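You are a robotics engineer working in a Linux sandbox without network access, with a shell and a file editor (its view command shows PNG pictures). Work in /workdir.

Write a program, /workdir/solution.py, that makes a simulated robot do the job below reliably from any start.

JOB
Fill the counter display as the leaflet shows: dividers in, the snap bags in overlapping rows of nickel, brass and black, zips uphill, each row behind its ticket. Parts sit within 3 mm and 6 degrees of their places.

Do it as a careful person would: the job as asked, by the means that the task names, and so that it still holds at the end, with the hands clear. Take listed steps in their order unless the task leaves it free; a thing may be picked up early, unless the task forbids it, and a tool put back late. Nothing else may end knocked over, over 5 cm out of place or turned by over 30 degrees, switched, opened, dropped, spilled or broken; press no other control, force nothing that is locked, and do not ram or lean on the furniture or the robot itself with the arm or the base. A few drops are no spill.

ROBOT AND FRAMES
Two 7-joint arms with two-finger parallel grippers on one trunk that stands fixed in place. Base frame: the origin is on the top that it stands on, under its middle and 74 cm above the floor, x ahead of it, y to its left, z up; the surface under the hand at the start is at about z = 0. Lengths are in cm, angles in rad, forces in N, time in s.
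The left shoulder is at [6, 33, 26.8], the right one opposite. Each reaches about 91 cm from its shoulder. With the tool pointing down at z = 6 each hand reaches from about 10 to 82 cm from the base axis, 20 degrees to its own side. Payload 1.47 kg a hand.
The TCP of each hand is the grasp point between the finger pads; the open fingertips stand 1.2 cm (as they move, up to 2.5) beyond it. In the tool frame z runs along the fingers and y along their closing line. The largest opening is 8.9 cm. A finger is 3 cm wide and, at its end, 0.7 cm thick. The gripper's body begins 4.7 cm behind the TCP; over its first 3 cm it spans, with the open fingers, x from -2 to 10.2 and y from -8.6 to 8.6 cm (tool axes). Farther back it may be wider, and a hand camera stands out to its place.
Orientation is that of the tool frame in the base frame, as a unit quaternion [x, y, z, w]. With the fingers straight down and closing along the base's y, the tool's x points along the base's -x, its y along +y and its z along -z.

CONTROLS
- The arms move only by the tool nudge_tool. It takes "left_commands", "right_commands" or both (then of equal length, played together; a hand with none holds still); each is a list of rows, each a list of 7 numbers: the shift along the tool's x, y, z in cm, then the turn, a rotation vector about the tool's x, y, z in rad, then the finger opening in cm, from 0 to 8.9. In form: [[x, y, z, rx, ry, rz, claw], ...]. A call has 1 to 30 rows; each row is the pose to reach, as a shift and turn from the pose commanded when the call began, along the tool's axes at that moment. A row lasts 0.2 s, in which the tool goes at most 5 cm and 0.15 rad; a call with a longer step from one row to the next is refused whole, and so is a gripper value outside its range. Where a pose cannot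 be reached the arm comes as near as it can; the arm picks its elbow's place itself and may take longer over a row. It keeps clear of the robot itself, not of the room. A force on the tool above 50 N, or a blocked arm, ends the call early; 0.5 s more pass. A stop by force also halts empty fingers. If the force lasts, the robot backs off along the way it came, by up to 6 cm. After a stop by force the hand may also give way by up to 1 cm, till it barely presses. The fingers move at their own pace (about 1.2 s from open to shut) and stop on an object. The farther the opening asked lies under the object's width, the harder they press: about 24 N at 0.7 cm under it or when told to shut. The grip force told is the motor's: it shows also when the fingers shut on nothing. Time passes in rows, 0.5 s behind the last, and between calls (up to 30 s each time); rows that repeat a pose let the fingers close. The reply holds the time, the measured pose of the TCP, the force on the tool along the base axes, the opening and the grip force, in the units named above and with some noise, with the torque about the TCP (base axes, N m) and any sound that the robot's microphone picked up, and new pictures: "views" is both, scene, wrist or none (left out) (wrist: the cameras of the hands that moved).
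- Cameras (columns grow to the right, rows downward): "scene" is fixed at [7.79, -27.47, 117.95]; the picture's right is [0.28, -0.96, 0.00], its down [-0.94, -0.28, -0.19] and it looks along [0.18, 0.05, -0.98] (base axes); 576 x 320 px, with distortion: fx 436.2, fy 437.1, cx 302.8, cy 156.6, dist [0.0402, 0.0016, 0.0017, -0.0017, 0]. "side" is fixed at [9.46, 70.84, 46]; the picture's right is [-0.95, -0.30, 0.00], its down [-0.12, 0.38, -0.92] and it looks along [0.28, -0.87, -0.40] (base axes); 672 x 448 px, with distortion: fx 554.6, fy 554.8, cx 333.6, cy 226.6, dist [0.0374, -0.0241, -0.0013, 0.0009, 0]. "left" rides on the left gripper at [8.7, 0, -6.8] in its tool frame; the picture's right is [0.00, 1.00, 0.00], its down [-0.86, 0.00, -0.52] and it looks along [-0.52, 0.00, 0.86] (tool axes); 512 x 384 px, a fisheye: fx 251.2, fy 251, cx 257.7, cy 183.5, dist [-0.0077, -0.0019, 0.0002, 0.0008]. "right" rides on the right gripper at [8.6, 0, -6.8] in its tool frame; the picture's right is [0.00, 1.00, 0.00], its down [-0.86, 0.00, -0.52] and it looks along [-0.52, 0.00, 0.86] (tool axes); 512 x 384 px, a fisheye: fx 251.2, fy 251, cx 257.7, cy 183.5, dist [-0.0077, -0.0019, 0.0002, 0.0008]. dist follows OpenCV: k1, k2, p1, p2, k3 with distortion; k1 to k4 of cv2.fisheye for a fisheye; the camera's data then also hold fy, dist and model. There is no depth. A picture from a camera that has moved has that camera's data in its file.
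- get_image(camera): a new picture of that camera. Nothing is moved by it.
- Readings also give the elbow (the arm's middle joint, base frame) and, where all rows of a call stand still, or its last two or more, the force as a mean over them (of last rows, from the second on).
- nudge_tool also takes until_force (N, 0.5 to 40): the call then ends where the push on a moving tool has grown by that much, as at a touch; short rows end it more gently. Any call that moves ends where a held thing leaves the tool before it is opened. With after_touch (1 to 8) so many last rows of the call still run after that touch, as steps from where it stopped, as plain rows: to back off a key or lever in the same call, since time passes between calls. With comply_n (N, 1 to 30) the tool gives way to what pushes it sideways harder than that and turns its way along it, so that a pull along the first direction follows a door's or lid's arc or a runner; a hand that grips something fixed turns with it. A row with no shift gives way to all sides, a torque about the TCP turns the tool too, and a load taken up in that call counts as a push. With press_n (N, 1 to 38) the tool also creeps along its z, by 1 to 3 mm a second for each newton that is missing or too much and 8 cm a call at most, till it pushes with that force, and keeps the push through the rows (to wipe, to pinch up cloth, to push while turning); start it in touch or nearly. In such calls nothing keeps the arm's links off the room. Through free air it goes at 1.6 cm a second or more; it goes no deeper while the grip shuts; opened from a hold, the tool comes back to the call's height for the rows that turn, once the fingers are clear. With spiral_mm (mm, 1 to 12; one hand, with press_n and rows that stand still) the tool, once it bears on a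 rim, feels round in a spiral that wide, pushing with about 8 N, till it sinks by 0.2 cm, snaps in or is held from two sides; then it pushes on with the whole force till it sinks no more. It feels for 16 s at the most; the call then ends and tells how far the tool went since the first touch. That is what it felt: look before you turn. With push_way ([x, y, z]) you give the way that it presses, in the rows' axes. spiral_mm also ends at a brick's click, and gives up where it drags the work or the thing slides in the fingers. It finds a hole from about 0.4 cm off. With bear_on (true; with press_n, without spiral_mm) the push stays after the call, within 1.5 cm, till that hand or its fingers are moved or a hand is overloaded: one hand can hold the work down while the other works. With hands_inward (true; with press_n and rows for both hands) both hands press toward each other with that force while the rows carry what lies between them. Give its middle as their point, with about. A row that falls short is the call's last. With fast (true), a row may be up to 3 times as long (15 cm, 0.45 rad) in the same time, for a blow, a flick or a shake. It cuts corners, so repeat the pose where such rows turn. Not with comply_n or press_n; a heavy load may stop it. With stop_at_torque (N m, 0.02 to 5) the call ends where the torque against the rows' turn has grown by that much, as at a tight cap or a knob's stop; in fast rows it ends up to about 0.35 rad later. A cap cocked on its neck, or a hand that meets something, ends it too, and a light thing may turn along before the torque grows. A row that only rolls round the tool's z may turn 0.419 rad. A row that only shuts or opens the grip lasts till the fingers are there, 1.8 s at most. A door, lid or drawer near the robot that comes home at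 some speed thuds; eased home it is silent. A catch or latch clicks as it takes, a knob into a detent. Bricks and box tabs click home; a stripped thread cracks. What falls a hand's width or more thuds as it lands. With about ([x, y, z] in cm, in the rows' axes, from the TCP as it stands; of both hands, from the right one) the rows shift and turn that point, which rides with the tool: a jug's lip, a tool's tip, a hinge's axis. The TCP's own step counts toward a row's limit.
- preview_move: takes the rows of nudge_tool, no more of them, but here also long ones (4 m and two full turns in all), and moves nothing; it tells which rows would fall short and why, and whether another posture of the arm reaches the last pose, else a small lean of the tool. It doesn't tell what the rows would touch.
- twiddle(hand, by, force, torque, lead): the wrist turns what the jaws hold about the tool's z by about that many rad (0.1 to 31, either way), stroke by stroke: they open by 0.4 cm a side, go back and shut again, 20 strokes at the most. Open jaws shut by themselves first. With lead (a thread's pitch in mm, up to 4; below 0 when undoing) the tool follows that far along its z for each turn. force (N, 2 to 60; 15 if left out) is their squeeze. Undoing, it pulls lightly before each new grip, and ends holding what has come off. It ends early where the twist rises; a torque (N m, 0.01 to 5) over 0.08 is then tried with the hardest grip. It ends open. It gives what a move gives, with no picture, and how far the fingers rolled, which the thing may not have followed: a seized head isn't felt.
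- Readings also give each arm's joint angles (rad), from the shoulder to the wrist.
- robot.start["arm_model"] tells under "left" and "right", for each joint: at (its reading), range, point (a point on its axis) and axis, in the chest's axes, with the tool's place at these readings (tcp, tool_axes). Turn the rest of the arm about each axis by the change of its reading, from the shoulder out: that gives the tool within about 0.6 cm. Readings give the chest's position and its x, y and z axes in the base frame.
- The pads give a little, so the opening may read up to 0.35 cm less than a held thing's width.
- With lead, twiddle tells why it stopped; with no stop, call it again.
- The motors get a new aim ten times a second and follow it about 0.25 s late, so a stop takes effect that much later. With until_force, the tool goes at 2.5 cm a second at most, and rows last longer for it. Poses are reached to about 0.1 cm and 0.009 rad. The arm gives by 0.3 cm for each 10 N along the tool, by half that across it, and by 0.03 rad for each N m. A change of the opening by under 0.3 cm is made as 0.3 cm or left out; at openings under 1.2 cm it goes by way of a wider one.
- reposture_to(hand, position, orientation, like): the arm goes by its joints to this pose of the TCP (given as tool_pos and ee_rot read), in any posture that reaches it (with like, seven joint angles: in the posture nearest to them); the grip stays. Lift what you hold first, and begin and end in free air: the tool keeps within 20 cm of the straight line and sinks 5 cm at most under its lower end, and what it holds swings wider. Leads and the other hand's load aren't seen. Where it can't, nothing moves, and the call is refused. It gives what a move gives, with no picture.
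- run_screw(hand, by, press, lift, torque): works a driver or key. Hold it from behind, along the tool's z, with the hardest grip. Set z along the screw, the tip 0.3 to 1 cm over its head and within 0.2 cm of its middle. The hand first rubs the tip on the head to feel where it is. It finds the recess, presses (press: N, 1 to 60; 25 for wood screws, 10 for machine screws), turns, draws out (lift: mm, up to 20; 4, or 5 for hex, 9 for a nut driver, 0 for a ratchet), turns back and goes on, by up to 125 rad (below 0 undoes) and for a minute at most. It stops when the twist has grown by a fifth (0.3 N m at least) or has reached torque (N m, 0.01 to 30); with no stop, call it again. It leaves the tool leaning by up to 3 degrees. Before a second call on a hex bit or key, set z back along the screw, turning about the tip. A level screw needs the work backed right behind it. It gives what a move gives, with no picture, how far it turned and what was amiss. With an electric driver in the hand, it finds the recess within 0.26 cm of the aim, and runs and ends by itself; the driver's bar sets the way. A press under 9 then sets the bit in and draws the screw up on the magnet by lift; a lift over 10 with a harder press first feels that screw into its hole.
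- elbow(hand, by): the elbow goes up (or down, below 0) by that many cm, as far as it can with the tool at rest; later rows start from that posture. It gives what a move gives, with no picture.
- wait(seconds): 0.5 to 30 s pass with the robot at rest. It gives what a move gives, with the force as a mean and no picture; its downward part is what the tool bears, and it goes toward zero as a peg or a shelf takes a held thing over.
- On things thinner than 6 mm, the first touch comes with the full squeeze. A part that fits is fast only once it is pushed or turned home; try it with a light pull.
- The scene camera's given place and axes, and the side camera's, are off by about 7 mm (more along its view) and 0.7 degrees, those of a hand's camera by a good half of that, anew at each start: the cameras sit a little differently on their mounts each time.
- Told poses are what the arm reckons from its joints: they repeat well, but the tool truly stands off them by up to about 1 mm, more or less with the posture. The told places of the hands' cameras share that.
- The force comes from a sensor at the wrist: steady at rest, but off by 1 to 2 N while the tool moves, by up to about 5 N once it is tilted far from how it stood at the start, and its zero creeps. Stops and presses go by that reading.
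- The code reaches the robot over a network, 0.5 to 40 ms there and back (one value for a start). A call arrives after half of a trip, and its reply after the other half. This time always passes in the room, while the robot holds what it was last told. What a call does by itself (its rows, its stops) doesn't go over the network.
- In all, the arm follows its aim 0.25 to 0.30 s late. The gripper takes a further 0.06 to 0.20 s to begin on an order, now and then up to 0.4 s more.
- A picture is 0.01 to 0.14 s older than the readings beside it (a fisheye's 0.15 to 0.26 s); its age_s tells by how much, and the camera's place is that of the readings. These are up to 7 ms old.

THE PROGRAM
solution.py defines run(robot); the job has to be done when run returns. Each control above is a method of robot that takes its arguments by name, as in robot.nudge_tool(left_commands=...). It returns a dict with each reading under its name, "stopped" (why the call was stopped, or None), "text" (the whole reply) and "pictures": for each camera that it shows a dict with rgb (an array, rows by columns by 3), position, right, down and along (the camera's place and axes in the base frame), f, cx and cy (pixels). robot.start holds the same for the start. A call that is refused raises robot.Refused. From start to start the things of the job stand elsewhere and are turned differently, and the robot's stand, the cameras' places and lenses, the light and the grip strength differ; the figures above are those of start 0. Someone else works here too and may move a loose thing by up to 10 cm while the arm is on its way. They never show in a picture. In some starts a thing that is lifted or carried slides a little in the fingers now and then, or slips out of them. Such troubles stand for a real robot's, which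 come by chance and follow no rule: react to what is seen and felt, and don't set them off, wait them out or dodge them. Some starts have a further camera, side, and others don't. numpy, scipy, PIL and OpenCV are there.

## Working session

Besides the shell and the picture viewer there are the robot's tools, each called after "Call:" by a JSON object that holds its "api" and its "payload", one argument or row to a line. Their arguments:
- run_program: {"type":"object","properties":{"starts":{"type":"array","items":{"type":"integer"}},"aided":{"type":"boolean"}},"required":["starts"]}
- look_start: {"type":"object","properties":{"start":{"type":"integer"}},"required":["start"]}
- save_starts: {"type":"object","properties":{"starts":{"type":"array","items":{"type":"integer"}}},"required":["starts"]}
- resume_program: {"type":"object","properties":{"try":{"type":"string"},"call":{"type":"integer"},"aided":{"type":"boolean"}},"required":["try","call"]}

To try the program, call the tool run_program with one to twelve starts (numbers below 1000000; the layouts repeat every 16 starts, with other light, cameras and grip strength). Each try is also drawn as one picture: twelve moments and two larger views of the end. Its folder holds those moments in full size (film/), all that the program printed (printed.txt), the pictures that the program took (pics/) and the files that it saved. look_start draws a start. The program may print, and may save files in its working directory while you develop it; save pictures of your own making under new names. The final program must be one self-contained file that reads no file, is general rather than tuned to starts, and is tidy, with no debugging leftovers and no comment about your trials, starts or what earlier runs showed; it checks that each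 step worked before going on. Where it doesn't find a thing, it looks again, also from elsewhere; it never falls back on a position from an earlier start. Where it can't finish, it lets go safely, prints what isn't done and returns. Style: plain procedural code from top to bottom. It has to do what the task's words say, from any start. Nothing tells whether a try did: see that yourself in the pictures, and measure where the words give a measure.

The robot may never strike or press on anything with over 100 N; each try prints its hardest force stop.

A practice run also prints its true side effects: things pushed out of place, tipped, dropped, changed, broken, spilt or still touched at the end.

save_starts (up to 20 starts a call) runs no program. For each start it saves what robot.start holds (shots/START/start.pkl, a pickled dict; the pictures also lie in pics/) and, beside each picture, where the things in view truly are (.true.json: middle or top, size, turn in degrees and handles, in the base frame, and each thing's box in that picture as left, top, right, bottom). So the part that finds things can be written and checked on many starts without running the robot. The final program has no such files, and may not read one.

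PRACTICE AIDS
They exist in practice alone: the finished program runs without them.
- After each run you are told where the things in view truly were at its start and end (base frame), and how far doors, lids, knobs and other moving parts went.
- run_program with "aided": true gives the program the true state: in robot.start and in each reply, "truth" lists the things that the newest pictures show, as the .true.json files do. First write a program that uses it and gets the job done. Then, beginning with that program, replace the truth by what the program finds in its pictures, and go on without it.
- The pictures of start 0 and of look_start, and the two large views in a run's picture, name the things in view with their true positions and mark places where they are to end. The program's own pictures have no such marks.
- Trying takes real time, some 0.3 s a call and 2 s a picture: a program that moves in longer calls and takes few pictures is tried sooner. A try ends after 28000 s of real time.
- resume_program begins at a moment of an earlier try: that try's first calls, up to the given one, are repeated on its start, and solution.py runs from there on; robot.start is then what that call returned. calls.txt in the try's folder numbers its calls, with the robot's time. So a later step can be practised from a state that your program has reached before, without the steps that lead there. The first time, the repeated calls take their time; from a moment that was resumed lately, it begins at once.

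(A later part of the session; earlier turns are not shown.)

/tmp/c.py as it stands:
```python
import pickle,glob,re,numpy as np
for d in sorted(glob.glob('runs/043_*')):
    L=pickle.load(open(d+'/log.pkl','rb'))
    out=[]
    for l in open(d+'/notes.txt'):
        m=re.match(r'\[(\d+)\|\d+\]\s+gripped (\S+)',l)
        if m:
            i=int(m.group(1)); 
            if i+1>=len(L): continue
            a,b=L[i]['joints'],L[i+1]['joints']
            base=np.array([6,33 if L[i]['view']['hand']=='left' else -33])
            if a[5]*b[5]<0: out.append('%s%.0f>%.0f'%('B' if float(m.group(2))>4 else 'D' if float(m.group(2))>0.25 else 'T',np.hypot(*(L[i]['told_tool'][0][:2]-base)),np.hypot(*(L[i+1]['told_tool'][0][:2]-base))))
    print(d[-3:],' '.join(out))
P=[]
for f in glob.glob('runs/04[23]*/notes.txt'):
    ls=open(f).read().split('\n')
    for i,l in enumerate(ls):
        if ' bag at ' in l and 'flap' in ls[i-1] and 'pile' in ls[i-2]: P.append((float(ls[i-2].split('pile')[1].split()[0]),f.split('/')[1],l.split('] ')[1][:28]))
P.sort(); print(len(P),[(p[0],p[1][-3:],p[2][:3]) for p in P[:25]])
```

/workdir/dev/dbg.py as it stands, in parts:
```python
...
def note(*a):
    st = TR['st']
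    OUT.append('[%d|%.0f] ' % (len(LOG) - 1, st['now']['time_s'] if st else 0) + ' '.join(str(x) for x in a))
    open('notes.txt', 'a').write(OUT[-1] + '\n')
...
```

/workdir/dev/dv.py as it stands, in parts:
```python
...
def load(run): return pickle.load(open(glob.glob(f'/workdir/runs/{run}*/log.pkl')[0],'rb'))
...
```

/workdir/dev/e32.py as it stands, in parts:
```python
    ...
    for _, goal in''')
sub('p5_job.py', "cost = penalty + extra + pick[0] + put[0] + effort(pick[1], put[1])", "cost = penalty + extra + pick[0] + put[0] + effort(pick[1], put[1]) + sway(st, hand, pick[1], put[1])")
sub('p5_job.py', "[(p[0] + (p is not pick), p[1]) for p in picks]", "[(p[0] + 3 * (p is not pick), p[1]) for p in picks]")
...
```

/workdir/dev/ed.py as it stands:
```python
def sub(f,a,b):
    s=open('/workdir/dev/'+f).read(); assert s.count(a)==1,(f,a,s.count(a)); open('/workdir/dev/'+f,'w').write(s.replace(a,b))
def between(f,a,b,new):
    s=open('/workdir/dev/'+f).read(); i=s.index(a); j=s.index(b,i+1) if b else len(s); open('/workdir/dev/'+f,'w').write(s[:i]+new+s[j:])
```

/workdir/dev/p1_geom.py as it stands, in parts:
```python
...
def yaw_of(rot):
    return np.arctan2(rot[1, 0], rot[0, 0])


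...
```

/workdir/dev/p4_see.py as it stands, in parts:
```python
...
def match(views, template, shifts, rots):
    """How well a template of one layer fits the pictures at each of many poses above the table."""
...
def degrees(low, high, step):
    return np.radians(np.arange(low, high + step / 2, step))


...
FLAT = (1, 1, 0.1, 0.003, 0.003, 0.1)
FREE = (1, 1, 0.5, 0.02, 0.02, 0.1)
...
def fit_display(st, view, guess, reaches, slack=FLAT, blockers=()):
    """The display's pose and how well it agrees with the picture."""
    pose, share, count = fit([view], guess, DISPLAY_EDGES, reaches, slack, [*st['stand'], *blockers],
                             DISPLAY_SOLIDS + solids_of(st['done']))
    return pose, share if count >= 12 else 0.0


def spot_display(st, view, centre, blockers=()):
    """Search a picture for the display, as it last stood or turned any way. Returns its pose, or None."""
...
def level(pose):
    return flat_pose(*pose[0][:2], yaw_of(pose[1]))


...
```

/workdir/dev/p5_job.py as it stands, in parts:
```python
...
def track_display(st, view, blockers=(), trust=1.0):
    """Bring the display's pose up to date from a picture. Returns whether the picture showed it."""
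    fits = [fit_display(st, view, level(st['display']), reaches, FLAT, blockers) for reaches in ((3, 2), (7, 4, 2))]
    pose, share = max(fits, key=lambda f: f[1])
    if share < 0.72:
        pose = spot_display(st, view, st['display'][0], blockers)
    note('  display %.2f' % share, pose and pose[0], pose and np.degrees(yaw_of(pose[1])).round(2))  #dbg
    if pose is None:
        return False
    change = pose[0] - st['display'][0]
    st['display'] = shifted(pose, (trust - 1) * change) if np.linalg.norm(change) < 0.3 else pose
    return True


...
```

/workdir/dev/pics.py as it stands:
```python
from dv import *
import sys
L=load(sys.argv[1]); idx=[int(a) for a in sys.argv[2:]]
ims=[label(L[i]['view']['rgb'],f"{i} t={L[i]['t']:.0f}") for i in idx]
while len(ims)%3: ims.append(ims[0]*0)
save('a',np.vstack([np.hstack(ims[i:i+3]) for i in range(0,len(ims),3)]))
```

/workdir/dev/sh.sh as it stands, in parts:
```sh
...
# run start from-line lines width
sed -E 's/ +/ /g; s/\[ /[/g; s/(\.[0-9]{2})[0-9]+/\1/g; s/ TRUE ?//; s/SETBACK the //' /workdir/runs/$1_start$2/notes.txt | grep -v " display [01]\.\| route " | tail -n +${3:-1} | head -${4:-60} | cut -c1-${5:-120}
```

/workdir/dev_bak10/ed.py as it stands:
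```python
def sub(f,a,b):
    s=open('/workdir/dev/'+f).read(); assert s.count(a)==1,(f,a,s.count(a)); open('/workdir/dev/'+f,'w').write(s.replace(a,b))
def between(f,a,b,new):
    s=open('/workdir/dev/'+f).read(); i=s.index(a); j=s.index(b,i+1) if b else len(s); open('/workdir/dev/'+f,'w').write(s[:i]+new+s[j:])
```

Call:
{"api": "run_program", "payload": {
  "starts": [184,185,186,187,188,189,190,191,195,211,192,193]
}}

```text
start 184: the program ran to its end; ended at 630 s after 483 calls; force stops 0; side effects: none; picture: runs/044_start184/film.png
truly, at the start (base frame, cm): counter display middle [36.7, -20.9, 2.3], turned -91.0 degrees; nickel snap bag middle [18.3, -1.3, 0.9], turned -85.0 degrees; nickel snap bag middle [40.8, 8.6, 0.9], turned -74.0 degrees; nickel snap bag middle [18.6, -57.1, 0.9], turned -85.0 degrees; brass snap bag middle [14.1, 18.1, 0.9], turned -65.0 degrees; brass snap bag middle [37.5, -2.7, 0.9], turned -85.0 degrees; brass snap bag middle [17.8, -30.7, 0.9], turned -91.0 degrees; black snap bag middle [25.5, 10.3, 0.9], turned -96.0 degrees; black snap bag middle [43.3, 19.3, 0.9], turned -114.0 degrees; black snap bag middle [24.4, -48.3, 0.9], turned -117.0 degrees; row divider middle [43.3, -49.6, 2.7], turned -23.0 degrees; row divider middle [46.7, -51.0, 2.7], turned -23.0 degrees; nickel ticket middle [33.5, -55.8, 2.2], turned -90.0 degrees; brass ticket middle [33.5, -40.2, 2.2], turned -90.0 degrees; black ticket middle [33.5, -48.0, 2.2], turned -90.0 degrees; counter display leaflet middle [66.8, -24.2, 13.3], turned -92.0 degrees
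truly, at the end (base frame, cm): counter display middle [36.6, -21.2, 2.3], turned -89.0 degrees; nickel snap bag middle [37.3, -12.8, 3.2], turned -89.0 degrees; nickel snap bag middle [43.0, -13.0, 3.2], turned -89.0 degrees; nickel snap bag middle [31.5, -12.9, 3.2], turned -89.0 degrees; brass snap bag middle [43.1, -21.1, 3.2], turned -89.0 degrees; brass snap bag middle [37.3, -21.1, 3.2], turned -89.0 degrees; brass snap bag middle [31.5, -21.2, 3.2], turned -89.0 degrees; black snap bag middle [43.2, -29.3, 3.2], turned -89.0 degrees; black snap bag middle [31.6, -29.5, 3.2], turned -89.0 degrees; black snap bag middle [37.4, -29.3, 3.2], turned -89.0 degrees; row divider middle [37.5, -25.3, 2.9], turned 90.0 degrees; row divider middle [37.5, -17.1, 2.9], turned 90.0 degrees; nickel ticket middle [26.0, -13.1, 2.4], turned -89.0 degrees; brass ticket middle [26.1, -21.2, 2.4], turned -89.0 degrees; black ticket middle [26.2, -29.4, 2.4], turned -89.0 degrees; white snap cap middle [27.8, -72.6, 0.9], turned -90.0 degrees
real 982 s, 75 pictures, 14 done

start 185: the program ran to its end; ended at 620 s after 456 calls; force stops 0; side effects: none; picture: runs/044_start185/film.png
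truly, at the start (base frame, cm): counter display middle [33.8, -19.4, 2.3], turned -88.0 degrees; nickel snap bag middle [11.8, -4.8, 0.9], turned -49.0 degrees; nickel snap bag middle [49.4, 8.8, 0.9], turned -73.0 degrees; nickel snap bag middle [20.6, -57.8, 0.9], turned -113.0 degrees; brass snap bag middle [15.1, 17.6, 0.9], turned -49.0 degrees; brass snap bag middle [35.6, 4.7, 0.9], turned -67.0 degrees; brass snap bag middle [23.1, -39.5, 0.9], turned -99.0 degrees; black snap bag middle [19.9, 5.5, 0.9], turned -103.0 degrees; black snap bag middle [43.0, 18.4, 0.9], turned -89.0 degrees; black snap bag middle [17.5, -48.1, 0.9], turned -101.0 degrees; row divider middle [40.9, -45.8, 2.7], turned 4.0 degrees; row divider middle [44.5, -45.5, 2.7], turned 4.0 degrees; nickel ticket middle [34.0, -55.1, 2.2], turned -86.0 degrees; brass ticket middle [33.1, -39.6, 2.2], turned -86.0 degrees; black ticket middle [33.5, -47.3, 2.2], turned -86.0 degrees; ticket rest middle [33.5, -47.3, 0.8], turned -86.0 degrees
truly, at the end (base frame, cm): counter display middle [33.7, -19.4, 2.3], turned -88.0 degrees; nickel snap bag middle [34.1, -11.2, 3.2], turned -88.0 degrees; nickel snap bag middle [39.9, -11.0, 3.2], turned -88.0 degrees; nickel snap bag middle [28.3, -11.3, 3.2], turned -88.0 degrees; brass snap bag middle [34.5, -19.4, 3.2], turned -88.0 degrees; brass snap bag middle [40.2, -19.1, 3.2], turned -88.0 degrees; brass snap bag middle [28.7, -19.6, 3.2], turned -88.0 degrees; black snap bag middle [34.8, -27.6, 3.2], turned -88.0 degrees; black snap bag middle [40.6, -27.4, 3.2], turned -88.0 degrees; black snap bag middle [29.0, -27.9, 3.2], turned -88.0 degrees; row divider middle [34.8, -23.5, 2.9], turned 92.0 degrees; row divider middle [34.5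, -15.3, 2.9], turned 92.0 degrees; nickel ticket middle [22.9, -11.6, 2.4], turned -88.0 degrees; brass ticket middle [23.2, -19.8, 2.4], turned -88.0 degrees; black ticket middle [23.5, -28.0, 2.4], turned -88.0 degrees; white snap cap middle [27.8, -72.6, 0.9], turned -90.0 degrees
real 960 s, 73 pictures, 14 done

start 186: the program ran to its end; ended at 647 s after 470 calls; force stops 0; side effects: none; picture: runs/044_start186/film.png
truly, at the start (base frame, cm): counter display middle [26.9, -20.4, 2.3], turned -96.0 degrees; nickel snap bag middle [22.5, -2.1, 0.9], turned 91.0 degrees; nickel snap bag middle [37.2, 8.6, 0.9], turned -94.0 degrees; nickel snap bag middle [21.1, -57.6, 0.9], turned -81.0 degrees; brass snap bag middle [22.9, 19.7, 0.9], turned -74.0 degrees; brass snap bag middle [33.7, -1.9, 0.9], turned -89.0 degrees; brass snap bag middle [19.4, -39.9, 0.9], turned -73.0 degrees; black snap bag middle [14.2, 7.4, 0.9], turned 121.0 degrees; black snap bag middle [48.8, 14.6, 0.9], turned -83.0 degrees; black snap bag middle [20.4, -50.1, 0.9], turned 89.0 degrees; row divider middle [41.3, -48.4, 2.7], turned -7.0 degrees; row divider middle [44.8, -48.8, 2.7], turned -7.0 degrees; nickel ticket middle [32.8, -55.4, 2.2], turned -94.0 degrees; brass ticket middle [33.9, -39.9, 2.2], turned -94.0 degrees; black ticket middle [33.4, -47.7, 2.2], turned -94.0 degrees; counter display leaflet middle [64.1, -21.8, 13.3], turned -94.0 degrees
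truly, at the end (base frame, cm): counter display middle [26.8, -20.6, 2.3], turned -96.0 degrees; nickel snap bag middle [28.4, -12.5, 3.2], turned -96.0 degrees; nickel snap bag middle [34.1, -13.2, 3.2], turned -96.0 degrees; nickel snap bag middle [22.6, -11.8, 3.2], turned -96.0 degrees; brass snap bag middle [27.6, -20.7, 3.2], turned -96.0 degrees; brass snap bag middle [33.3, -21.3, 3.2], turned -96.0 degrees; brass snap bag middle [21.8, -20.1, 3.2], turned -96.0 degrees; black snap bag middle [21.0, -28.3, 3.2], turned -96.0 degrees; black snap bag middle [32.5, -29.4, 3.2], turned -96.0 degrees; black snap bag middle [26.7, -28.8, 3.2], turned -96.0 degrees; row divider middle [28.2, -16.7, 2.9], turned 84.0 degrees; row divider middle [27.3, -24.8, 2.9], turned 84.0 degrees; nickel ticket middle [17.2, -11.4, 2.4], turned -95.0 degrees; brass ticket middle [16.4, -19.6, 2.4], turned -96.0 degrees; black ticket middle [15.5, -27.8, 2.4], turned -96.0 degrees; cloth fence middle [14.5, 83.0, 0.5], turned -90.0 degrees
real 1034 s, 78 pictures, 14 done

start 187: the program ran to its end; ended at 672 s after 498 calls; force stops 0; side effects: none; picture: runs/044_start187/film.png
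truly, at the start (base frame, cm): counter display middle [27.3, -20.2, 2.3], turned -84.0 degrees; nickel snap bag middle [13.3, -1.1, 0.9], turned -80.0 degrees; nickel snap bag middle [37.7, 7.2, 0.9], turned -93.0 degrees; nickel snap bag middle [16.1, -58.6, 0.9], turned -84.0 degrees; brass snap bag middle [18.3, 18.3, 0.9], turned 33.0 degrees; brass snap bag middle [30.3, -0.9, 0.9], turned -78.0 degrees; brass snap bag middle [23.8, -39.4, 0.9], turned -100.0 degrees; black snap bag middle [22.5, 7.1, 0.9], turned -90.0 degrees; black snap bag middle [42.9, 18.4, 0.9], turned -57.0 degrees; black snap bag middle [13.6, -48.2, 0.9], turned -70.0 degrees; row divider middle [47.1, -49.2, 2.7], turned -7.0 degrees; row divider middle [50.7, -49.7, 2.7], turned -7.0 degrees; nickel ticket middle [38.5, -55.6, 2.2], turned -77.0 degrees; brass ticket middle [35.0, -40.4, 2.2], turned -77.0 degrees; black ticket middle [36.8, -48.0, 2.2], turned -77.0 degrees; white snap cap middle [27.8, -72.6, 0.9], turned -90.0 degrees
truly, at the end (base frame, cm): counter display middle [27.3, -20.2, 2.3], turned -84.0 degrees; nickel snap bag middle [27.3, -11.9, 3.2], turned -84.0 degrees; nickel snap bag middle [33.1, -11.4, 3.2], turned -84.0 degrees; nickel snap bag middle [21.5, -12.4, 3.2], turned -84.0 degrees; brass snap bag middle [28.1, -20.1, 3.2], turned -84.0 degrees; brass snap bag middle [33.9, -19.5, 3.2], turned -84.0 degrees; brass snap bag middle [22.3, -20.8, 3.2], turned -84.0 degrees; black snap bag middle [28.9, -28.3, 3.2], turned -84.0 degrees; black snap bag middle [34.6, -27.7, 3.2], turned -84.0 degrees; black snap bag middle [23.1, -28.9, 3.2], turned -84.0 degrees; row divider middle [28.6, -24.2, 2.9], turned 95.0 degrees; row divider middle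 [27.9, -16.0, 2.9], turned 95.0 degrees; nickel ticket middle [16.1, -13.0, 2.4], turned -84.0 degrees; brass ticket middle [16.9, -21.2, 2.4], turned -84.0 degrees; black ticket middle [17.7, -29.3, 2.4], turned -85.0 degrees; cloth fence middle [14.5, 83.0, 0.5], turned -90.0 degrees
real 1054 s, 79 pictures, 14 done

start 188: the program ran to its end; ended at 598 s after 443 calls; force stops 0; side effects: none; picture: runs/044_start188/film.png
truly, at the start (base frame, cm): counter display middle [39.0, -17.7, 2.3], turned 87.0 degrees; nickel snap bag middle [14.9, -10.9, 0.9], turned -65.0 degrees; nickel snap bag middle [35.8, 7.8, 0.9], turned -96.0 degrees; nickel snap bag middle [16.4, -59.0, 0.9], turned -111.0 degrees; brass snap bag middle [22.8, 18.9, 0.9], turned -68.0 degrees; brass snap bag middle [31.9, -0.1, 0.9], turned -84.0 degrees; brass snap bag middle [19.0, -31.6, 0.9], turned 68.0 degrees; black snap bag middle [17.5, 4.2, 0.9], turned -73.0 degrees; black snap bag middle [41.5, 16.9, 0.9], turned -64.0 degrees; black snap bag middle [23.6, -44.9, 0.9], turned -97.0 degrees; row divider middle [41.6, -49.3, 2.7], turned -6.0 degrees; row divider middle [45.2, -49.7, 2.7], turned -6.0 degrees; nickel ticket middle [33.5, -55.8, 2.2], turned -90.0 degrees; brass ticket middle [33.5, -40.2, 2.2], turned -90.0 degrees; black ticket middle [33.5, -48.0, 2.2], turned -90.0 degrees; counter display leaflet middle [64.8, -20.3, 13.3], turned -83.0 degrees
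truly, at the end (base frame, cm): counter display middle [39.0, -17.7, 2.3], turned 87.0 degrees; nickel snap bag middle [43.6, -26.1, 3.2], turned 87.0 degrees; nickel snap bag middle [32.0, -25.5, 3.2], turned 87.0 degrees; nickel snap bag middle [37.8, -25.8, 3.2], turned 87.0 degrees; brass snap bag middle [32.5, -17.2, 3.2], turned 87.0 degrees; brass snap bag middle [38.2, -17.6, 3.2], turned 87.0 degrees; brass snap bag middle [44.0, -17.9, 3.2], turned 87.0 degrees; black snap bag middle [38.6, -9.3, 3.2], turned 87.0 degrees; black snap bag middle [32.9, -9.1, 3.2], turned 87.0 degrees; black snap bag middle [44.4, -9.6, 3.2], turned 87.0 degrees; row divider middle [37.9, -21.7, 2.9], turned 87.0 degrees; row divider middle [38.3, -13.5, 2.9], turned 87.0 degrees; nickel ticket middle [49.1, -26.3, 2.4], turned 87.0 degrees; brass ticket middle [49.5, -18.2, 2.4], turned 87.0 degrees; black ticket middle [49.9, -10.0, 2.4], turned 87.0 degrees; white snap cap middle [27.8, -72.6, 0.9], turned -90.0 degrees
real 938 s, 75 pictures, 14 done

start 189: the program ran to its end; ended at 648 s after 486 calls; force stops 0; side effects: none; picture: runs/044_start189/film.png
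truly, at the start (base frame, cm): counter display middle [26.7, -21.3, 2.3], turned -95.0 degrees; nickel snap bag middle [22.8, -1.0, 0.9], turned -108.0 degrees; nickel snap bag middle [44.9, 9.7, 0.9], turned -84.0 degrees; nickel snap bag middle [13.3, -57.6, 0.9], turned -110.0 degrees; brass snap bag middle [23.8, 17.5, 0.9], turned -121.0 degrees; brass snap bag middle [34.4, 2.2, 0.9], turned 173.0 degrees; brass snap bag middle [20.5, -39.5, 0.9], turned -82.0 degrees; black snap bag middle [11.0, 5.5, 0.9], turned -76.0 degrees; black snap bag middle [40.2, 17.8, 0.9], turned -90.0 degrees; black snap bag middle [20.2, -47.6, 0.9], turned -86.0 degrees; row divider middle [40.7, -49.1, 2.7], turned -5.0 degrees; row divider middle [44.3, -49.4, 2.7], turned -5.0 degrees; nickel ticket middle [33.5, -55.8, 2.2], turned -90.0 degrees; brass ticket middle [33.5, -40.2, 2.2], turned -90.0 degrees; black ticket middle [33.5, -48.0, 2.2], turned -90.0 degrees; counter display leaflet middle [62.9, -26.7, 13.3], turned -97.0 degrees
truly, at the end (base frame, cm): counter display middle [26.7, -21.3, 2.3], turned -95.0 degrees; nickel snap bag middle [28.1, -13.2, 3.2], turned -95.0 degrees; nickel snap bag middle [33.9, -13.6, 3.2], turned -95.0 degrees; nickel snap bag middle [22.3, -12.7, 3.2], turned -95.0 degrees; brass snap bag middle [27.4, -21.3, 3.2], turned -95.0 degrees; brass snap bag middle [33.2, -21.8, 3.2], turned -95.0 degrees; brass snap bag middle [21.7, -20.9, 3.2], turned -95.0 degrees; black snap bag middle [21.0, -29.1, 3.2], turned -95.0 degrees; black snap bag middle [32.6, -30.0, 3.2], turned -95.0 degrees; black snap bag middle [26.8, -29.6, 3.2], turned -95.0 degrees; row divider middle [27.3, -25.5, 2.9], turned 85.0 degrees; row divider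 middle [28.0, -17.3, 2.9], turned 85.0 degrees; nickel ticket middle [16.9, -12.3, 2.4], turned -95.0 degrees; brass ticket middle [16.2, -20.5, 2.4], turned -94.0 degrees; black ticket middle [15.6, -28.7, 2.4], turned -94.0 degrees; cloth fence middle [14.5, 83.0, 0.5], turned -90.0 degrees
real 1005 s, 85 pictures, 14 done

start 190: the program ran to its end; ended at 618 s after 452 calls; force stops 0; side effects: none; picture: runs/044_start190/film.png
truly, at the start (base frame, cm): counter display middle [29.9, -20.6, 2.3], turned -86.0 degrees; nickel snap bag middle [25.5, -0.7, 0.9], turned -37.0 degrees; nickel snap bag middle [36.8, 7.9, 0.9], turned -82.0 degrees; nickel snap bag middle [24.1, -58.1, 0.9], turned -108.0 degrees; brass snap bag middle [12.2, 5.5, 0.9], turned -70.0 degrees; brass snap bag middle [36.9, -2.2, 0.9], turned -81.0 degrees; brass snap bag middle [24.4, -40.1, 0.9], turned -84.0 degrees; black snap bag middle [24.8, 11.8, 0.9], turned -90.0 degrees; black snap bag middle [45.0, 19.4, 0.9], turned -87.0 degrees; black snap bag middle [22.7, -49.0, 0.9], turned -99.0 degrees; row divider middle [41.4, -50.1, 2.7], turned -2.0 degrees; row divider middle [45.0, -50.2, 2.7], turned -2.0 degrees; nickel ticket middle [33.6, -55.6, 2.2], turned -95.0 degrees; brass ticket middle [34.9, -40.1, 2.2], turned -95.0 degrees; black ticket middle [34.3, -47.9, 2.2], turned -95.0 degrees; counter display leaflet middle [62.9, -18.2, 13.3], turned -80.0 degrees
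truly, at the end (base frame, cm): counter display middle [29.8, -20.6, 2.3], turned -86.0 degrees; nickel snap bag middle [29.9, -12.2, 3.2], turned -86.0 degrees; nickel snap bag middle [35.7, -11.9, 3.2], turned -86.0 degrees; nickel snap bag middle [24.2, -12.8, 3.2], turned -86.0 degrees; brass snap bag middle [30.6, -20.5, 3.2], turned -86.0 degrees; brass snap bag middle [36.4, -20.1, 3.2], turned -86.0 degrees; brass snap bag middle [24.8, -21.0, 3.2], turned -86.0 degrees; black snap bag middle [31.2, -28.8, 3.2], turned -86.0 degrees; black snap bag middle [37.0, -28.2, 3.2], turned -86.0 degrees; black snap bag middle [25.5, -29.2, 3.2], turned -86.0 degrees; row divider middle [30.5, -16.5, 2.9], turned 94.0 degrees; row divider middle [31.1, -24.6, 2.9], turned 95.0 degrees; nickel ticket middle [18.7, -13.2, 2.4], turned -86.0 degrees; brass ticket middle [19.4, -21.4, 2.4], turned -85.0 degrees; black ticket middle [20.0, -29.6, 2.4], turned -86.0 degrees; white snap cap middle [27.8, -72.6, 0.9], turned -90.0 degrees
real 951 s, 74 pictures, 14 done

start 191: the program ran to its end; ended at 573 s after 442 calls; force stops 0; side effects: none; picture: runs/044_start191/film.png
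truly, at the start (base frame, cm): counter display middle [36.6, -20.2, 2.3], turned 15.0 degrees; nickel snap bag middle [12.4, -10.8, 0.9], turned 56.0 degrees; nickel snap bag middle [46.9, 9.4, 0.9], turned -81.0 degrees; nickel snap bag middle [20.0, -57.3, 0.9], turned -75.0 degrees; brass snap bag middle [15.5, 16.8, 0.9], turned -96.0 degrees; brass snap bag middle [27.2, -1.1, 0.9], turned -80.0 degrees; brass snap bag middle [24.8, -41.4, 0.9], turned -89.0 degrees; black snap bag middle [15.0, 4.4, 0.9], turned -56.0 degrees; black snap bag middle [27.6, 16.0, 0.9], turned 121.0 degrees; black snap bag middle [19.6, -48.9, 0.9], turned -85.0 degrees; row divider middle [40.4, -47.5, 2.7], turned -6.0 degrees; row divider middle [44.0, -47.9, 2.7], turned -6.0 degrees; nickel ticket middle [33.5, -55.8, 2.2], turned -90.0 degrees; brass ticket middle [33.5, -40.2, 2.2], turned -90.0 degrees; black ticket middle [33.5, -48.0, 2.2], turned -90.0 degrees; counter display leaflet middle [65.8, -16.5, 13.3], turned -95.0 degrees
truly, at the end (base frame, cm): counter display middle [36.5, -20.2, 2.3], turned 14.0 degrees; nickel snap bag middle [28.3, -21.5, 3.2], turned 14.0 degrees; nickel snap bag middle [27.0, -15.8, 3.2], turned 14.0 degrees; nickel snap bag middle [29.8, -27.1, 3.2], turned 14.0 degrees; brass snap bag middle [36.4, -19.4, 3.2], turned 14.0 degrees; brass snap bag middle [34.9, -13.8, 3.2], turned 14.0 degrees; brass snap bag middle [37.8, -25.0, 3.2], turned 14.0 degrees; black snap bag middle [42.8, -11.8, 3.2], turned 14.0 degrees; black snap bag middle [45.8, -23.0, 3.2], turned 14.0 degrees; black snap bag middle [44.4, -17.4, 3.2], turned 14.0 degrees; row divider middle [40.2, -18.3, 2.9], turned 14.0 degrees; row divider middle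 [32.3, -20.3, 2.9], turned 14.0 degrees; nickel ticket middle [31.1, -32.4, 2.4], turned 14.0 degrees; brass ticket middle [39.1, -30.3, 2.4], turned 14.0 degrees; black ticket middle [47.1, -28.3, 2.4], turned 14.0 degrees; white snap cap middle [27.8, -72.6, 0.9], turned -90.0 degrees
real 938 s, 70 pictures, 14 done

start 195: the program ran to its end; ended at 757 s after 568 calls; force stops 0; side effects: none; picture: runs/044_start195/film.png
truly, at the start (base frame, cm): counter display middle [27.7, 55.5, 2.3], turned -99.0 degrees; nickel snap bag middle [19.0, 75.0, 0.9], turned -78.0 degrees; nickel snap bag middle [33.1, 82.4, 0.9], turned -85.0 degrees; nickel snap bag middle [5.1, 20.9, 0.9], turned 91.0 degrees; brass snap bag middle [11.8, 93.4, 0.9], turned -132.0 degrees; brass snap bag middle [34.1, 74.3, 0.9], turned -97.0 degrees; brass snap bag middle [19.8, 35.7, 0.9], turned -95.0 degrees; black snap bag middle [15.1, 83.0, 0.9], turned -94.0 degrees; black snap bag middle [41.9, 91.4, 0.9], turned 102.0 degrees; black snap bag middle [18.0, 26.2, 0.9], turned -106.0 degrees; row divider middle [35.4, 25.5, 2.7], turned 7.0 degrees; row divider middle [39.0, 26.0, 2.7], turned 7.0 degrees; nickel ticket middle [28.5, 19.2, 2.2], turned -90.0 degrees; brass ticket middle [28.5, 34.8, 2.2], turned -90.0 degrees; black ticket middle [28.5, 27.0, 2.2], turned -90.0 degrees; blue snap cap middle [33.2, 7.6, 0.9], turned -90.0 degrees
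truly, at the end (base frame, cm): counter display middle [27.7, 55.2, 2.3], turned -97.0 degrees; nickel snap bag middle [29.5, 63.4, 3.2], turned -97.0 degrees; nickel snap bag middle [35.2, 62.6, 3.2], turned -97.0 degrees; nickel snap bag middle [23.7, 64.0, 3.2], turned -97.0 degrees; brass snap bag middle [34.2, 54.5, 3.2], turned -97.0 degrees; brass snap bag middle [28.4, 55.2, 3.2], turned -97.0 degrees; brass snap bag middle [22.7, 56.0, 3.2], turned -97.0 degrees; black snap bag middle [27.3, 47.0, 3.2], turned -97.0 degrees; black snap bag middle [33.1, 46.3, 3.2], turned -97.0 degrees; black snap bag middle [21.6, 47.8, 3.2], turned -97.0 degrees; row divider middle [28.0, 51.0, 2.9], turned 82.0 degrees; row divider middle [29.2, 59.2, 2.9], turned 82.0 degrees; nickel ticket middle [18.4, 64.8, 2.4], turned -98.0 degrees; brass ticket middle [17.2, 56.7, 2.4], turned -97.0 degrees; black ticket middle [16.2, 48.5, 2.4], turned -97.0 degrees
real 1224 s, 88 pictures, 14 done

start 211: the program ran to its end; ended at 655 s after 489 calls; force stops 0; side effects: none; picture: runs/044_start211/film.png
truly, at the start (base frame, cm): counter display middle [27.7, 55.5, 2.3], turned -99.0 degrees; nickel snap bag middle [19.0, 75.0, 0.9], turned -78.0 degrees; nickel snap bag middle [33.1, 82.4, 0.9], turned -85.0 degrees; nickel snap bag middle [5.1, 20.9, 0.9], turned 91.0 degrees; brass snap bag middle [11.8, 93.4, 0.9], turned -132.0 degrees; brass snap bag middle [34.1, 74.3, 0.9], turned -97.0 degrees; brass snap bag middle [19.8, 35.7, 0.9], turned -95.0 degrees; black snap bag middle [15.1, 83.0, 0.9], turned -94.0 degrees; black snap bag middle [41.9, 91.4, 0.9], turned 102.0 degrees; black snap bag middle [18.0, 26.2, 0.9], turned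 -106.0 degrees; row divider middle [35.4, 25.5, 2.7], turned 7.0 degrees; row divider middle [39.0, 26.0, 2.7], turned 7.0 degrees; nickel ticket middle [28.5, 19.2, 2.2], turned -90.0 degrees; brass ticket middle [28.5, 34.8, 2.2], turned -90.0 degrees; black ticket middle [28.5, 27.0, 2.2], turned -90.0 degrees; sample board leaflet middle [51.9, -20.0, 13.3], turned -90.0 degrees
truly, at the end (base frame, cm): counter display middle [27.8, 55.5, 2.3], turned -99.0 degrees; nickel snap bag middle [29.8, 63.5, 3.2], turned -99.0 degrees; nickel snap bag middle [35.5, 62.7, 3.2], turned -99.0 degrees; nickel snap bag middle [24.1, 64.3, 3.2], turned -99.0 degrees; brass snap bag middle [34.2, 54.5, 3.2], turned -99.0 degrees; brass snap bag middle [28.5, 55.4, 3.2], turned -99.0 degrees; brass snap bag middle [22.8, 56.4, 3.2], turned -99.0 degrees; black snap bag middle [27.2, 47.2, 3.2], turned -99.0 degrees; black snap bag middle [32.9, 46.3, 3.2], turned -99.0 degrees; black snap bag middle [21.5, 48.2, 3.2], turned -99.0 degrees; row divider middle [28.0, 51.3, 2.9], turned 81.0 degrees; row divider middle [29.3, 59.4, 2.9], turned 81.0 degrees; nickel ticket middle [18.7, 65.3, 2.4], turned -99.0 degrees; brass ticket middle [17.4, 57.1, 2.4], turned -99.0 degrees; black ticket middle [16.1, 49.1, 2.4], turned -99.0 degrees
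real 1072 s, 75 pictures, 14 done

start 192: the program ran to its end; ended at 677 s after 472 calls; force stops 0; side effects: none; picture: runs/044_start192/film.png
truly, at the start (base frame, cm): counter display middle [28.5, -19.9, 2.3], turned -80.0 degrees; nickel snap bag middle [22.3, 0.0, 0.9], turned -80.0 degrees; nickel snap bag middle [38.5, 9.4, 0.9], turned -94.0 degrees; nickel snap bag middle [15.8, -56.4, 0.9], turned -79.0 degrees; brass snap bag middle [24.5, 18.8, 0.9], turned -117.0 degrees; brass snap bag middle [37.9, 0.6, 0.9], turned -91.0 degrees; brass snap bag middle [25.9, -40.8, 0.9], turned 90.0 degrees; black snap bag middle [20.9, 9.1, 0.9], turned -74.0 degrees; black snap bag middle [44.1, 18.7, 0.9], turned -73.0 degrees; black snap bag middle [19.7, -47.9, 0.9], turned -93.0 degrees; row divider middle [49.6, -46.9, 2.7], turned -22.0 degrees; row divider middle [53.0, -48.3, 2.7], turned -22.0 degrees; nickel ticket middle [35.4, -55.9, 2.2], turned -98.0 degrees; brass ticket middle [37.6, -40.5, 2.2], turned -98.0 degrees; black ticket middle [36.5, -48.2, 2.2], turned -98.0 degrees; counter display leaflet middle [58.6, -11.0, 13.3], turned -98.0 degrees
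truly, at the end (base frame, cm): counter display middle [28.5, -20.2, 2.3], turned -79.0 degrees; nickel snap bag middle [27.7, -11.9, 3.2], turned -79.0 degrees; nickel snap bag middle [33.3, -10.9, 3.2], turned -79.0 degrees; nickel snap bag middle [22.0, -13.1, 3.2], turned -79.0 degrees; brass snap bag middle [23.6, -21.2, 3.2], turned -79.0 degrees; brass snap bag middle [35.0, -19.0, 3.2], turned -79.0 degrees; brass snap bag middle [29.3, -20.0, 3.2], turned -79.0 degrees; black snap bag middle [30.9, -28.2, 3.2], turned -79.0 degrees; black snap bag middle [36.5, -27.0, 3.2], turned -79.0 degrees; black snap bag middle [25.2, -29.2, 3.2], turned -79.0 degrees; row divider middle [30.2, -24.1, 2.9], turned 101.0 degrees; row divider middle [28.7, -16.0, 2.9], turned 101.0 degrees; nickel ticket middle [16.6, -14.3, 2.4], turned -78.0 degrees; brass ticket middle [18.2, -22.2, 2.4], turned -79.0 degrees; black ticket middle [19.8, -30.3, 2.4], turned -79.0 degrees; cloth fence middle [14.5, 83.0, 0.5], turned -90.0 degrees
real 1108 s, 78 pictures, 14 done

start 193: the program ran to its end; ended at 575 s after 432 calls; force stops 0; side effects: none; picture: runs/044_start193/film.png
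truly, at the start (base frame, cm): counter display middle [35.8, -19.7, 2.3], turned 19.0 degrees; nickel snap bag middle [19.0, 0.8, 0.9], turned -96.0 degrees; nickel snap bag middle [37.6, 8.6, 0.9], turned -88.0 degrees; nickel snap bag middle [18.9, -56.4, 0.9], turned -98.0 degrees; brass snap bag middle [16.8, 17.5, 0.9], turned -92.0 degrees; brass snap bag middle [40.4, 0.0, 0.9], turned -85.0 degrees; brass snap bag middle [22.0, -40.8, 0.9], turned -88.0 degrees; black snap bag middle [21.9, 10.2, 0.9], turned -87.0 degrees; black snap bag middle [36.7, 17.9, 0.9], turned -17.0 degrees; black snap bag middle [21.9, -47.7, 0.9], turned -91.0 degrees; row divider middle [45.9, -50.6, 2.7], turned -3.0 degrees; row divider middle [49.5, -50.8, 2.7], turned -3.0 degrees; nickel ticket middle [34.8, -56.0, 2.2], turned -84.0 degrees; brass ticket middle [33.0, -40.5, 2.2], turned -84.0 degrees; black ticket middle [33.9, -48.3, 2.2], turned -84.0 degrees; counter display leaflet middle [66.0, -19.9, 13.3], turned -86.0 degrees
truly, at the end (base frame, cm): counter display middle [35.8, -19.7, 2.3], turned 19.0 degrees; nickel snap bag middle [27.7, -21.7, 3.2], turned 19.0 degrees; nickel snap bag middle [25.9, -16.2, 3.2], turned 19.0 degrees; nickel snap bag middle [29.6, -27.2, 3.2], turned 19.0 degrees; brass snap bag middle [35.5, -19.0, 3.2], turned 19.0 degrees; brass snap bag middle [33.6, -13.5, 3.2], turned 19.0 degrees; brass snap bag middle [37.4, -24.5, 3.2], turned 19.0 degrees; black snap bag middle [43.2, -16.3, 3.2], turned 19.0 degrees; black snap bag middle [41.4, -10.8, 3.2], turned 19.0 degrees; black snap bag middle [45.1, -21.7, 3.2], turned 19.0 degrees; row divider middle [39.3, -17.5, 2.9], turned 19.0 degrees; row divider middle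 [31.6, -20.1, 2.9], turned 19.0 degrees; nickel ticket middle [31.6, -32.3, 2.4], turned 19.0 degrees; brass ticket middle [39.3, -29.6, 2.4], turned 19.0 degrees; black ticket middle [47.0, -26.9, 2.4], turned 19.0 degrees; white snap cap middle [27.8, -72.6, 0.9], turned -90.0 degrees
real 945 s, 71 pictures, 14 done
```

```bash
cd /workdir; cp -r dev dev_bak11; sed -i 's/043_/044_/; /^P=\[\]/,$d' /tmp/c.py; python /tmp/c.py | tr '\n' ';'; echo; for d in runs/044_*; do echo -n "${d: -3}: "; grep -E "SETBACK|STOP|TEXT|drag|insert failed|relay" $d/notes.txt | sed -E 's/ +/ /g; s/\[ /[/g; s/(\.[0-9]{2})[0-9]+/\1/g; s/SETBACK the //; s/^\[[0-9]+\|([0-9]+)\]/\1/' | cut -c1-90 | tr '\n' ';'; echo; done; grep -c REFUSED runs/044*/notes.txt | cut -d: -f2 | tr '\n' ' '
```

```text
184 ;185 ;186 ;187 B20>57 B17>18;188 ;189 ;190 ;191 ;192 ;193 ;195 ;211 ;
184: 361 right hand can't get there;427 fingers missed the black bag;505 STOP nudge_tool stopped in row 2 (right hand): it sank and bears again, or is held fro;
185: 108 insert failed (0, 0);247 drag right [-0.00 -6.50 0.00] [-0.01 0.05 0.03] [0.0, -0.3, 0.6];252 dragged [0.02 -6.35 -0.02] [-0.7, 1.6, 6.6];503 STOP nudge_tool stopped in row 2 (right hand): it sank and bears again, or is held fro;553 STOP nudge_tool stopped in row 2 (right hand): it sank and bears again, or is held fro;
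186: 163 STOP nudge_tool stopped in row 1 (right hand): the held thing left the tool; the comma;164 brass bag slipped out of the fingers;434 relay to [23.46 -2.10 0.00];580 STOP nudge_tool stopped in row 2 (right hand): it sank and bears again, or is held fro;
187: 447 right hand can't get there;570 STOP nudge_tool stopped in row 2 (right hand): it sank and bears again, or is held fro;
188: 577 STOP nudge_tool stopped in row 2 (right hand): it sank and bears again, or is held fro;
189: 56 STOP nudge_tool stopped in row 3 (right hand): the held thing left the tool; the comman;58 divider slipped out of the fingers;212 fingers missed the brass bag;525 STOP nudge_tool stopped in row 2 (right hand): it sank and bears again, or is held fro;571 STOP nudge_tool stopped in row 2 (right hand): it sank and bears again, or is held fro;
190: 308 fingers missed the black bag;504 STOP nudge_tool stopped in row 2 (right hand): it sank and bears again, or is held fro;
191: 467 STOP nudge_tool stopped in row 2 (right hand): it sank and bears again, or is held fro;553 STOP nudge_tool stopped in row 2 (right hand): it sank and bears again, or is held fro;
192: 207 fingers missed the black bag;535 STOP nudge_tool stopped in row 2 (right hand): it sank and bears again, or is held fro;590 STOP nudge_tool stopped in row 2 (right hand): it sank and bears again, or is held fro;
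193: 514 STOP nudge_tool stopped in row 2 (right hand): it sank and bears again, or is held fro;
195: 159 fingers missed the brass bag;325 TEXT left hand out of reach, approached as far as the arm can: row 1 (row 1: the arm w;354 drag right [2.49 -6.01 0.00] [0.06 -0.01 0.00] [-0.5, -0.4, 1.1];359 dragged [2.42 -5.63 -0.04] [-1.2, 1.3, 9.0];467 left hand can't get there;516 display keeps moving;624 STOP nudge_tool stopped in row 2 (left hand): it sank and bears again, or is held from;676 STOP nudge_tool stopped in row 2 (left hand): it sank and bears again, or is held from;
211: 67 insert failed (0, 0);117 insert failed (0, 0);359 drag right [2.49 -6.01 0.00] [0.05 0.03 0.02] [0.2, 0.2, 0.5];364 dragged [2.43 -5.75 -0.06] [-0.1, 0.8, 10.0];464 left hand can't get there;636 STOP nudge_tool stopped in row 2 (left hand): it sank and bears again, or is held from;
13 0 0 11 1 0 0 7 0 0 20 9 
```

```bash
cd /workdir; for s in 184 189 190 192 195; do echo "== $s"; grep -B7 -A4 "SETBACK the fingers missed" runs/044_start$s/notes.txt | sed -E 's/ +/ /g; s/\[ /[/g; s/(\.[0-9]{2})[0-9]+/\1/g' | grep -v "flap\|guesses\|route\|display\|misfit" | cut -c1-110; done; grep -B12 -A3 "keeps moving" runs/044_start195/notes.txt | sed -E 's/ +/ /g; s/\[ /[/g; s/(\.[0-9]{2})[0-9]+/\1/g' | cut -c1-110
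```

```text
== 184
[51|414] pile 0.51 [42.28 19.76 0.00] 
[51|414] black bag at [42.28 19.76 0.00] plan right [-0.00 -0.35 -0.94] [0.84 0.82 0.00 1.21 0.36 1.25 -2.04]
[52|418] pile 0.56 [42.17 19.75 0.00] 
[52|424] missed 4.2
[52|427] SETBACK the fingers missed the black bag
[53|430] pile 0.51 [35.87 17.51 0.00] 
[54|432] pile 0.56 [35.84 17.46 0.00] 
[54|432] black bag at [35.84 17.46 0.00] plan right [-0.00 -0.35 -0.94] [0.90 0.59 0.00 1.60 0.40 1.08 -2.03]
== 189
[27|196] brass bag at [34.58 3.10 0.00] plan right [-0.00 -0.19 -0.98] [1.30 0.54 -0.69 1.82 -2.50 -0.85 1.92]
[28|205] pile 0.78 [34.59 3.20 0.00] 
[28|209] lower short 1.14 [-0.4, -0.1, 1.4]
[28|210] lower short 1.13 [-0.3, 0.2, 2.5]
[28|210] missed 6.81
[28|212] SETBACK the fingers missed the brass bag
[29|216] pile 0.72 [39.87 1.05 0.00] 
[30|218] pile 0.76 [39.96 1.01 0.00] 
[30|218] brass bag at [39.96 1.01 0.00] plan right [-0.00 -0.35 -0.94] [0.78 0.46 -0.27 1.86 -2.50 -0.73 1.72]
== 190
[37|292] black bag at [23.75 11.84 0.00] plan right [0.00 -0.19 -0.98] [1.12 0.27 0.00 2.08 0.22 0.89 1.00]
[38|301] pile 0.55 [23.85 11.84 0.00] 
[38|305] lower short 1.04 [0.2, 0.2, 1.9]
[38|306] lower short 1.03 [0.2, 0.6, 2.5]
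[38|306] missed 6.84
[38|308] SETBACK the fingers missed the black bag
[39|313] pile 0.67 [26.90 6.60 0.00] 
[40|316] pile 0.70 [26.95 6.69 0.00] 
== 192
[25|191] pile 0.71 [43.00 18.43 0.00] 
[25|191] black bag at [43.00 18.43 0.00] plan right [0.00 -0.19 -0.98] [0.91 0.85 0.00 1.12 0.11 1.33 0.54]
[26|198] pile 0.62 [43.17 18.38 0.00] 
[26|204] missed 4.12
[26|207] SETBACK the fingers missed the black bag
[27|211] pile 0.70 [49.51 20.99 0.00] 
[28|213] pile 0.71 [49.51 20.95 0.00] 
== 195
[21|148] pile 0.75 [11.19 94.04 0.00] 
[21|148] brass bag at [11.19 94.04 0.00] plan left [-0.00 -0.35 -0.94] [-1.40 0.49 0.00 1.81 -0.48 0.71 1.39]
[22|151] pile 0.75 [11.19 94.04 0.00] 
[22|156] missed 4.12
[22|159] SETBACK the fingers missed the brass bag
[23|162] pile 0.43 [20.21 96.83 0.00] 
[24|164] pile 0.70 [20.19 96.99 0.00] 
[24|164] brass bag at [20.19 96.99 0.00] plan left [-0.00 -0.35 -0.94] [-1.25 0.65 0.00 1.55 -0.45 0.85 1.45]
[59|482] REFUSED reposture_to it found no way there; nothing moved [-0.94 0.93 1.73 2.24 2.50 -1.13 0.79] [-0.
[60|484] pile 0.62 [17.07 26.40 0.00] 
[60|491] gripped 4.79 15.2 [0.8, 0.6, 0.4]
[61|498] display 0.71 [28.82 57.48 -1.52] 81.12
[61|498] route 2 [-0.93 -0.02 0.00 2.49 0.60 0.59 -1.58]
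[61|500] REFUSED reposture_to it found no way there; nothing moved [-1.64 0.11 1.00 2.63 2.13 -0.88 -0.38] [-0
[62|505] display 0.00 [27.49 54.85 -0.28] 80.86
[63|508] display 0.57 [27.67 55.46 0.09] -99.17
[63|510] route 2 [-1.82 0.46 1.55 2.45 2.50 -1.16 0.05]
[63|510] REFUSED reposture_to it found no way there; nothing moved [-0.89 -0.16 -0.03 2.58 0.55 0.62 -1.51] [-
[63|512] REFUSED reposture_to it found no way there; nothing moved [-1.29 0.07 0.56 2.42 1.41 -0.14 -0.91] [-1
[64|516] display 0.93 [27.75 55.63 0.04] -98.98
[64|516] SETBACK the display keeps moving
[64|516] route 2 [-0.70 1.16 1.45 2.43 2.50 -1.43 1.16]
[64|518] REFUSED reposture_to it found no way there; nothing moved [-1.48 0.53 1.43 2.41 2.57 -1.23 0.28] [-0.
[64|519] REFUSED reposture_to it found no way there; nothing moved [-1.08 0.80 1.42 2.42 2.56 -1.30 0.68] [-0.
```

```bash
cd /workdir/dev; sed -n '/^def fit_display/,/^def calibrate/p' p4_see.py; python pics.py 044_start195 61 62 63; cat ../runs/04[234]*/notes.txt | grep -E "  display 0\.[0-7]" | sed -E 's/ +/ /g; s/\[ /[/g' | cut -c1-60 | tr '\n' ';'
```

```text
def fit_display(st, view, guess, reaches, slack=FLAT, blockers=()):
    """The display's pose and how well it agrees with the picture."""
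    pose, share, count = fit([view], guess, DISPLAY_EDGES, reaches, slack, [*st['stand'], *blockers],
                             DISPLAY_SOLIDS + solids_of(st['done']))
    return pose, share if count >= 12 else 0.0


def spot_display(st, view, centre, blockers=()):
    """Search a picture for the display, as it last stood or turned any way. Returns its pose, or None."""
    found = search([view], DISPLAY_PATTERN, flat_pose(*centre[:2], 0), 16, 0.3, degrees(0, 178, 2), (), 3, 1.5)
    reach = np.clip(250 / np.linalg.norm(view['camera'][0] - centre), 6, 12)
    rounds = [[turned(rough, k * np.pi / 2) for k in range(4)] for score, rough in found if score > 0.3]
    for roughs in rounds + [[st['display']]] * bool(st['display']):
        fits = [fit_display(st, view, rough, (reach, reach, 4, 2), FREE, blockers) for rough in roughs]
        pose, share = max(fits, key=lambda f: f[1])
        if share > 0.7:
            return pose
    return None


def level(pose):
    return flat_pose(*pose[0][:2], yaw_of(pose[1]))


def calibrate(st, hand, sightings):
[104|816] display 0.78 [33.03 -18.02 -0.02] -89.65;[50|388] display 0.77 [36.69 -20.80 0.12] -90.89;[59|464] display 0.78 [36.85 -20.69 0.05] -91.04;[108|848] display 0.76 [27.58 -20.05 0.06] -83.93;[93|767] display 0.77 [35.89 -18.24 0.21] -171.49;[43|372] display 0.77 [27.51 -19.41 0.09] -179.79;[47|401] display 0.77 [27.50 -19.38 0.05] 179.7;[48|408] display 0.78 [27.49 -19.42 0.06] 179.72;[51|437] display 0.79 [27.57 -19.35 0.12] 179.91;[49|397] display 0.78 [36.84 -20.85 0.04] -91.24;[47|394] display 0.77 [33.85 -19.35 0.05] -87.53;[52|401] display 0.78 [27.02 -20.37 0.05] -96.66;[53|409] display 0.78 [27.01 -20.36 0.04] -96.45;[61|498] display 0.71 [28.82 57.48 -1.52] 81.12;[62|505] display 0.00 [27.49 54.85 -0.28] 80.86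;[63|508] display 0.57 [27.67 55.46 0.09] -99.17;
```

View /workdir/v/a.png

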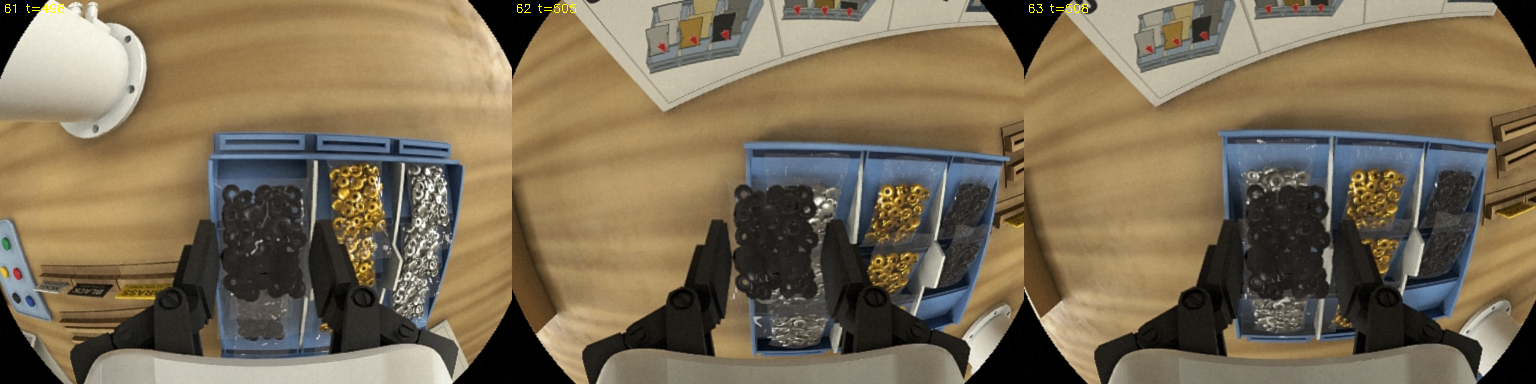

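```bash
cd /workdir/dev; cat > e33.py <<'E'
from ed import *
between('p5_job.py', "    pose, share = max(fits, key=lambda f: f[1])\n    if share < 0.72:", "    change = pose[0] - st['display'][0]", '''    moved = max(share for _, share in fits) < 0.72 and spot_display(st, view, st['display'][0], blockers)
    if moved:
        fits.append(fit_display(st, view, level(moved), (4, 2), FLAT, blockers))
    pose, share = max(fits, key=lambda f: f[1])
    note('  display %.2f' % share, pose[0], np.degrees(yaw_of(pose[1])).round(2))  #dbg
    if share < 0.64:
        return False
''')
sub('p4_see.py', '''        fits = [fit_display(st, view, rough, (reach, reach, 4, 2), FREE, blockers) for rough in roughs]
        pose, share = max(fits, key=lambda f: f[1])
''', '''        fits = [fit_display(st, view, rough, (reach, reach, 4, 2), FREE, blockers) for rough in roughs
                if not st['done'] or rough[1][:, 1] @ st['display'][1][:, 1] > 0.5]
        pose, share = max(fits, key=lambda f: f[1])
''')
sub('p4_see.py', '''"""Search a picture for the display, as it last stood or turned any way. Returns its pose, or None."""''', '''"""Search a picture for the display; once it has parts in it, it is taken to face as before. Returns its pose, or None."""''')
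E
python e33.py; cd ..; cat > /tmp/d.py <<'E'
import re,glob,pickle,numpy as np
for f in sorted(glob.glob('runs/0[2-4][0-9]_*/notes.txt')):
    run=int(f[5:8])
    if run in (29,32,33,34,35,36,37,38,39,40,41,42): continue
    g=None; out=[]
    ls=open(f).read().split('\n')
    for i,l in enumerate(ls):
        m=re.match(r'\[(\d+)\|(\d+)\]\s+gripped',l)
        if m: g=int(m.group(2)); gi=int(m.group(1))
        m=re.match(r'\[(\d+)\|(\d+)\] SLIP (.*) tool \[\s*(\S+)\s+(\S+)\s+(\S+)\]',l)
        if m and g:
            try: D=pickle.load(open(f.replace('notes.txt','st.pkl'),'rb'))['display']; loc=(np.array([float(m.group(k)) for k in (4,5,6)])-D[0])@D[1]
            except Exception: loc=np.zeros(3)
            out.append('%s +%ds pics+%d (%.0f,%.0f,%.0f)'%(m.group(3)[-6:],int(m.group(2))-g,int(m.group(1))-gi,*loc))
    if out: print(f[5:17],out)
E
python /tmp/d.py
```

```text
022_start22/ ['ticket +2s pics+0 (39,-1,7)']
027_start36/ ['ss bag +5s pics+0 (4,-34,13)']
028_start55/ ['ivider +2s pics+0 (30,4,13)', 'ivider +19s pics+2 (4,0,10)']
031_start104 ['ivider +2s pics+0 (31,10,13)', 'ivider +3s pics+0 (31,10,13)', 'ss bag +5s pics+0 (12,-12,17)', 'ss bag +5s pics+0 (-17,-6,16)']
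031_start105 ['ivider +3s pics+0 (27,10,13)', 'ss bag +4s pics+0 (-33,-12,15)']
031_start108 ['ss bag +1s pics+0 (17,8,4)']
043_start173 ['ck bag +9s pics+0 (-21,26,36)']
043_start178 ['ticket +2s pics+0 (7,34,12)']
044_start186 ['ss bag +4s pics+0 (-19,5,12)']
044_start189 ['ivider +3s pics+0 (27,20,13)']
```

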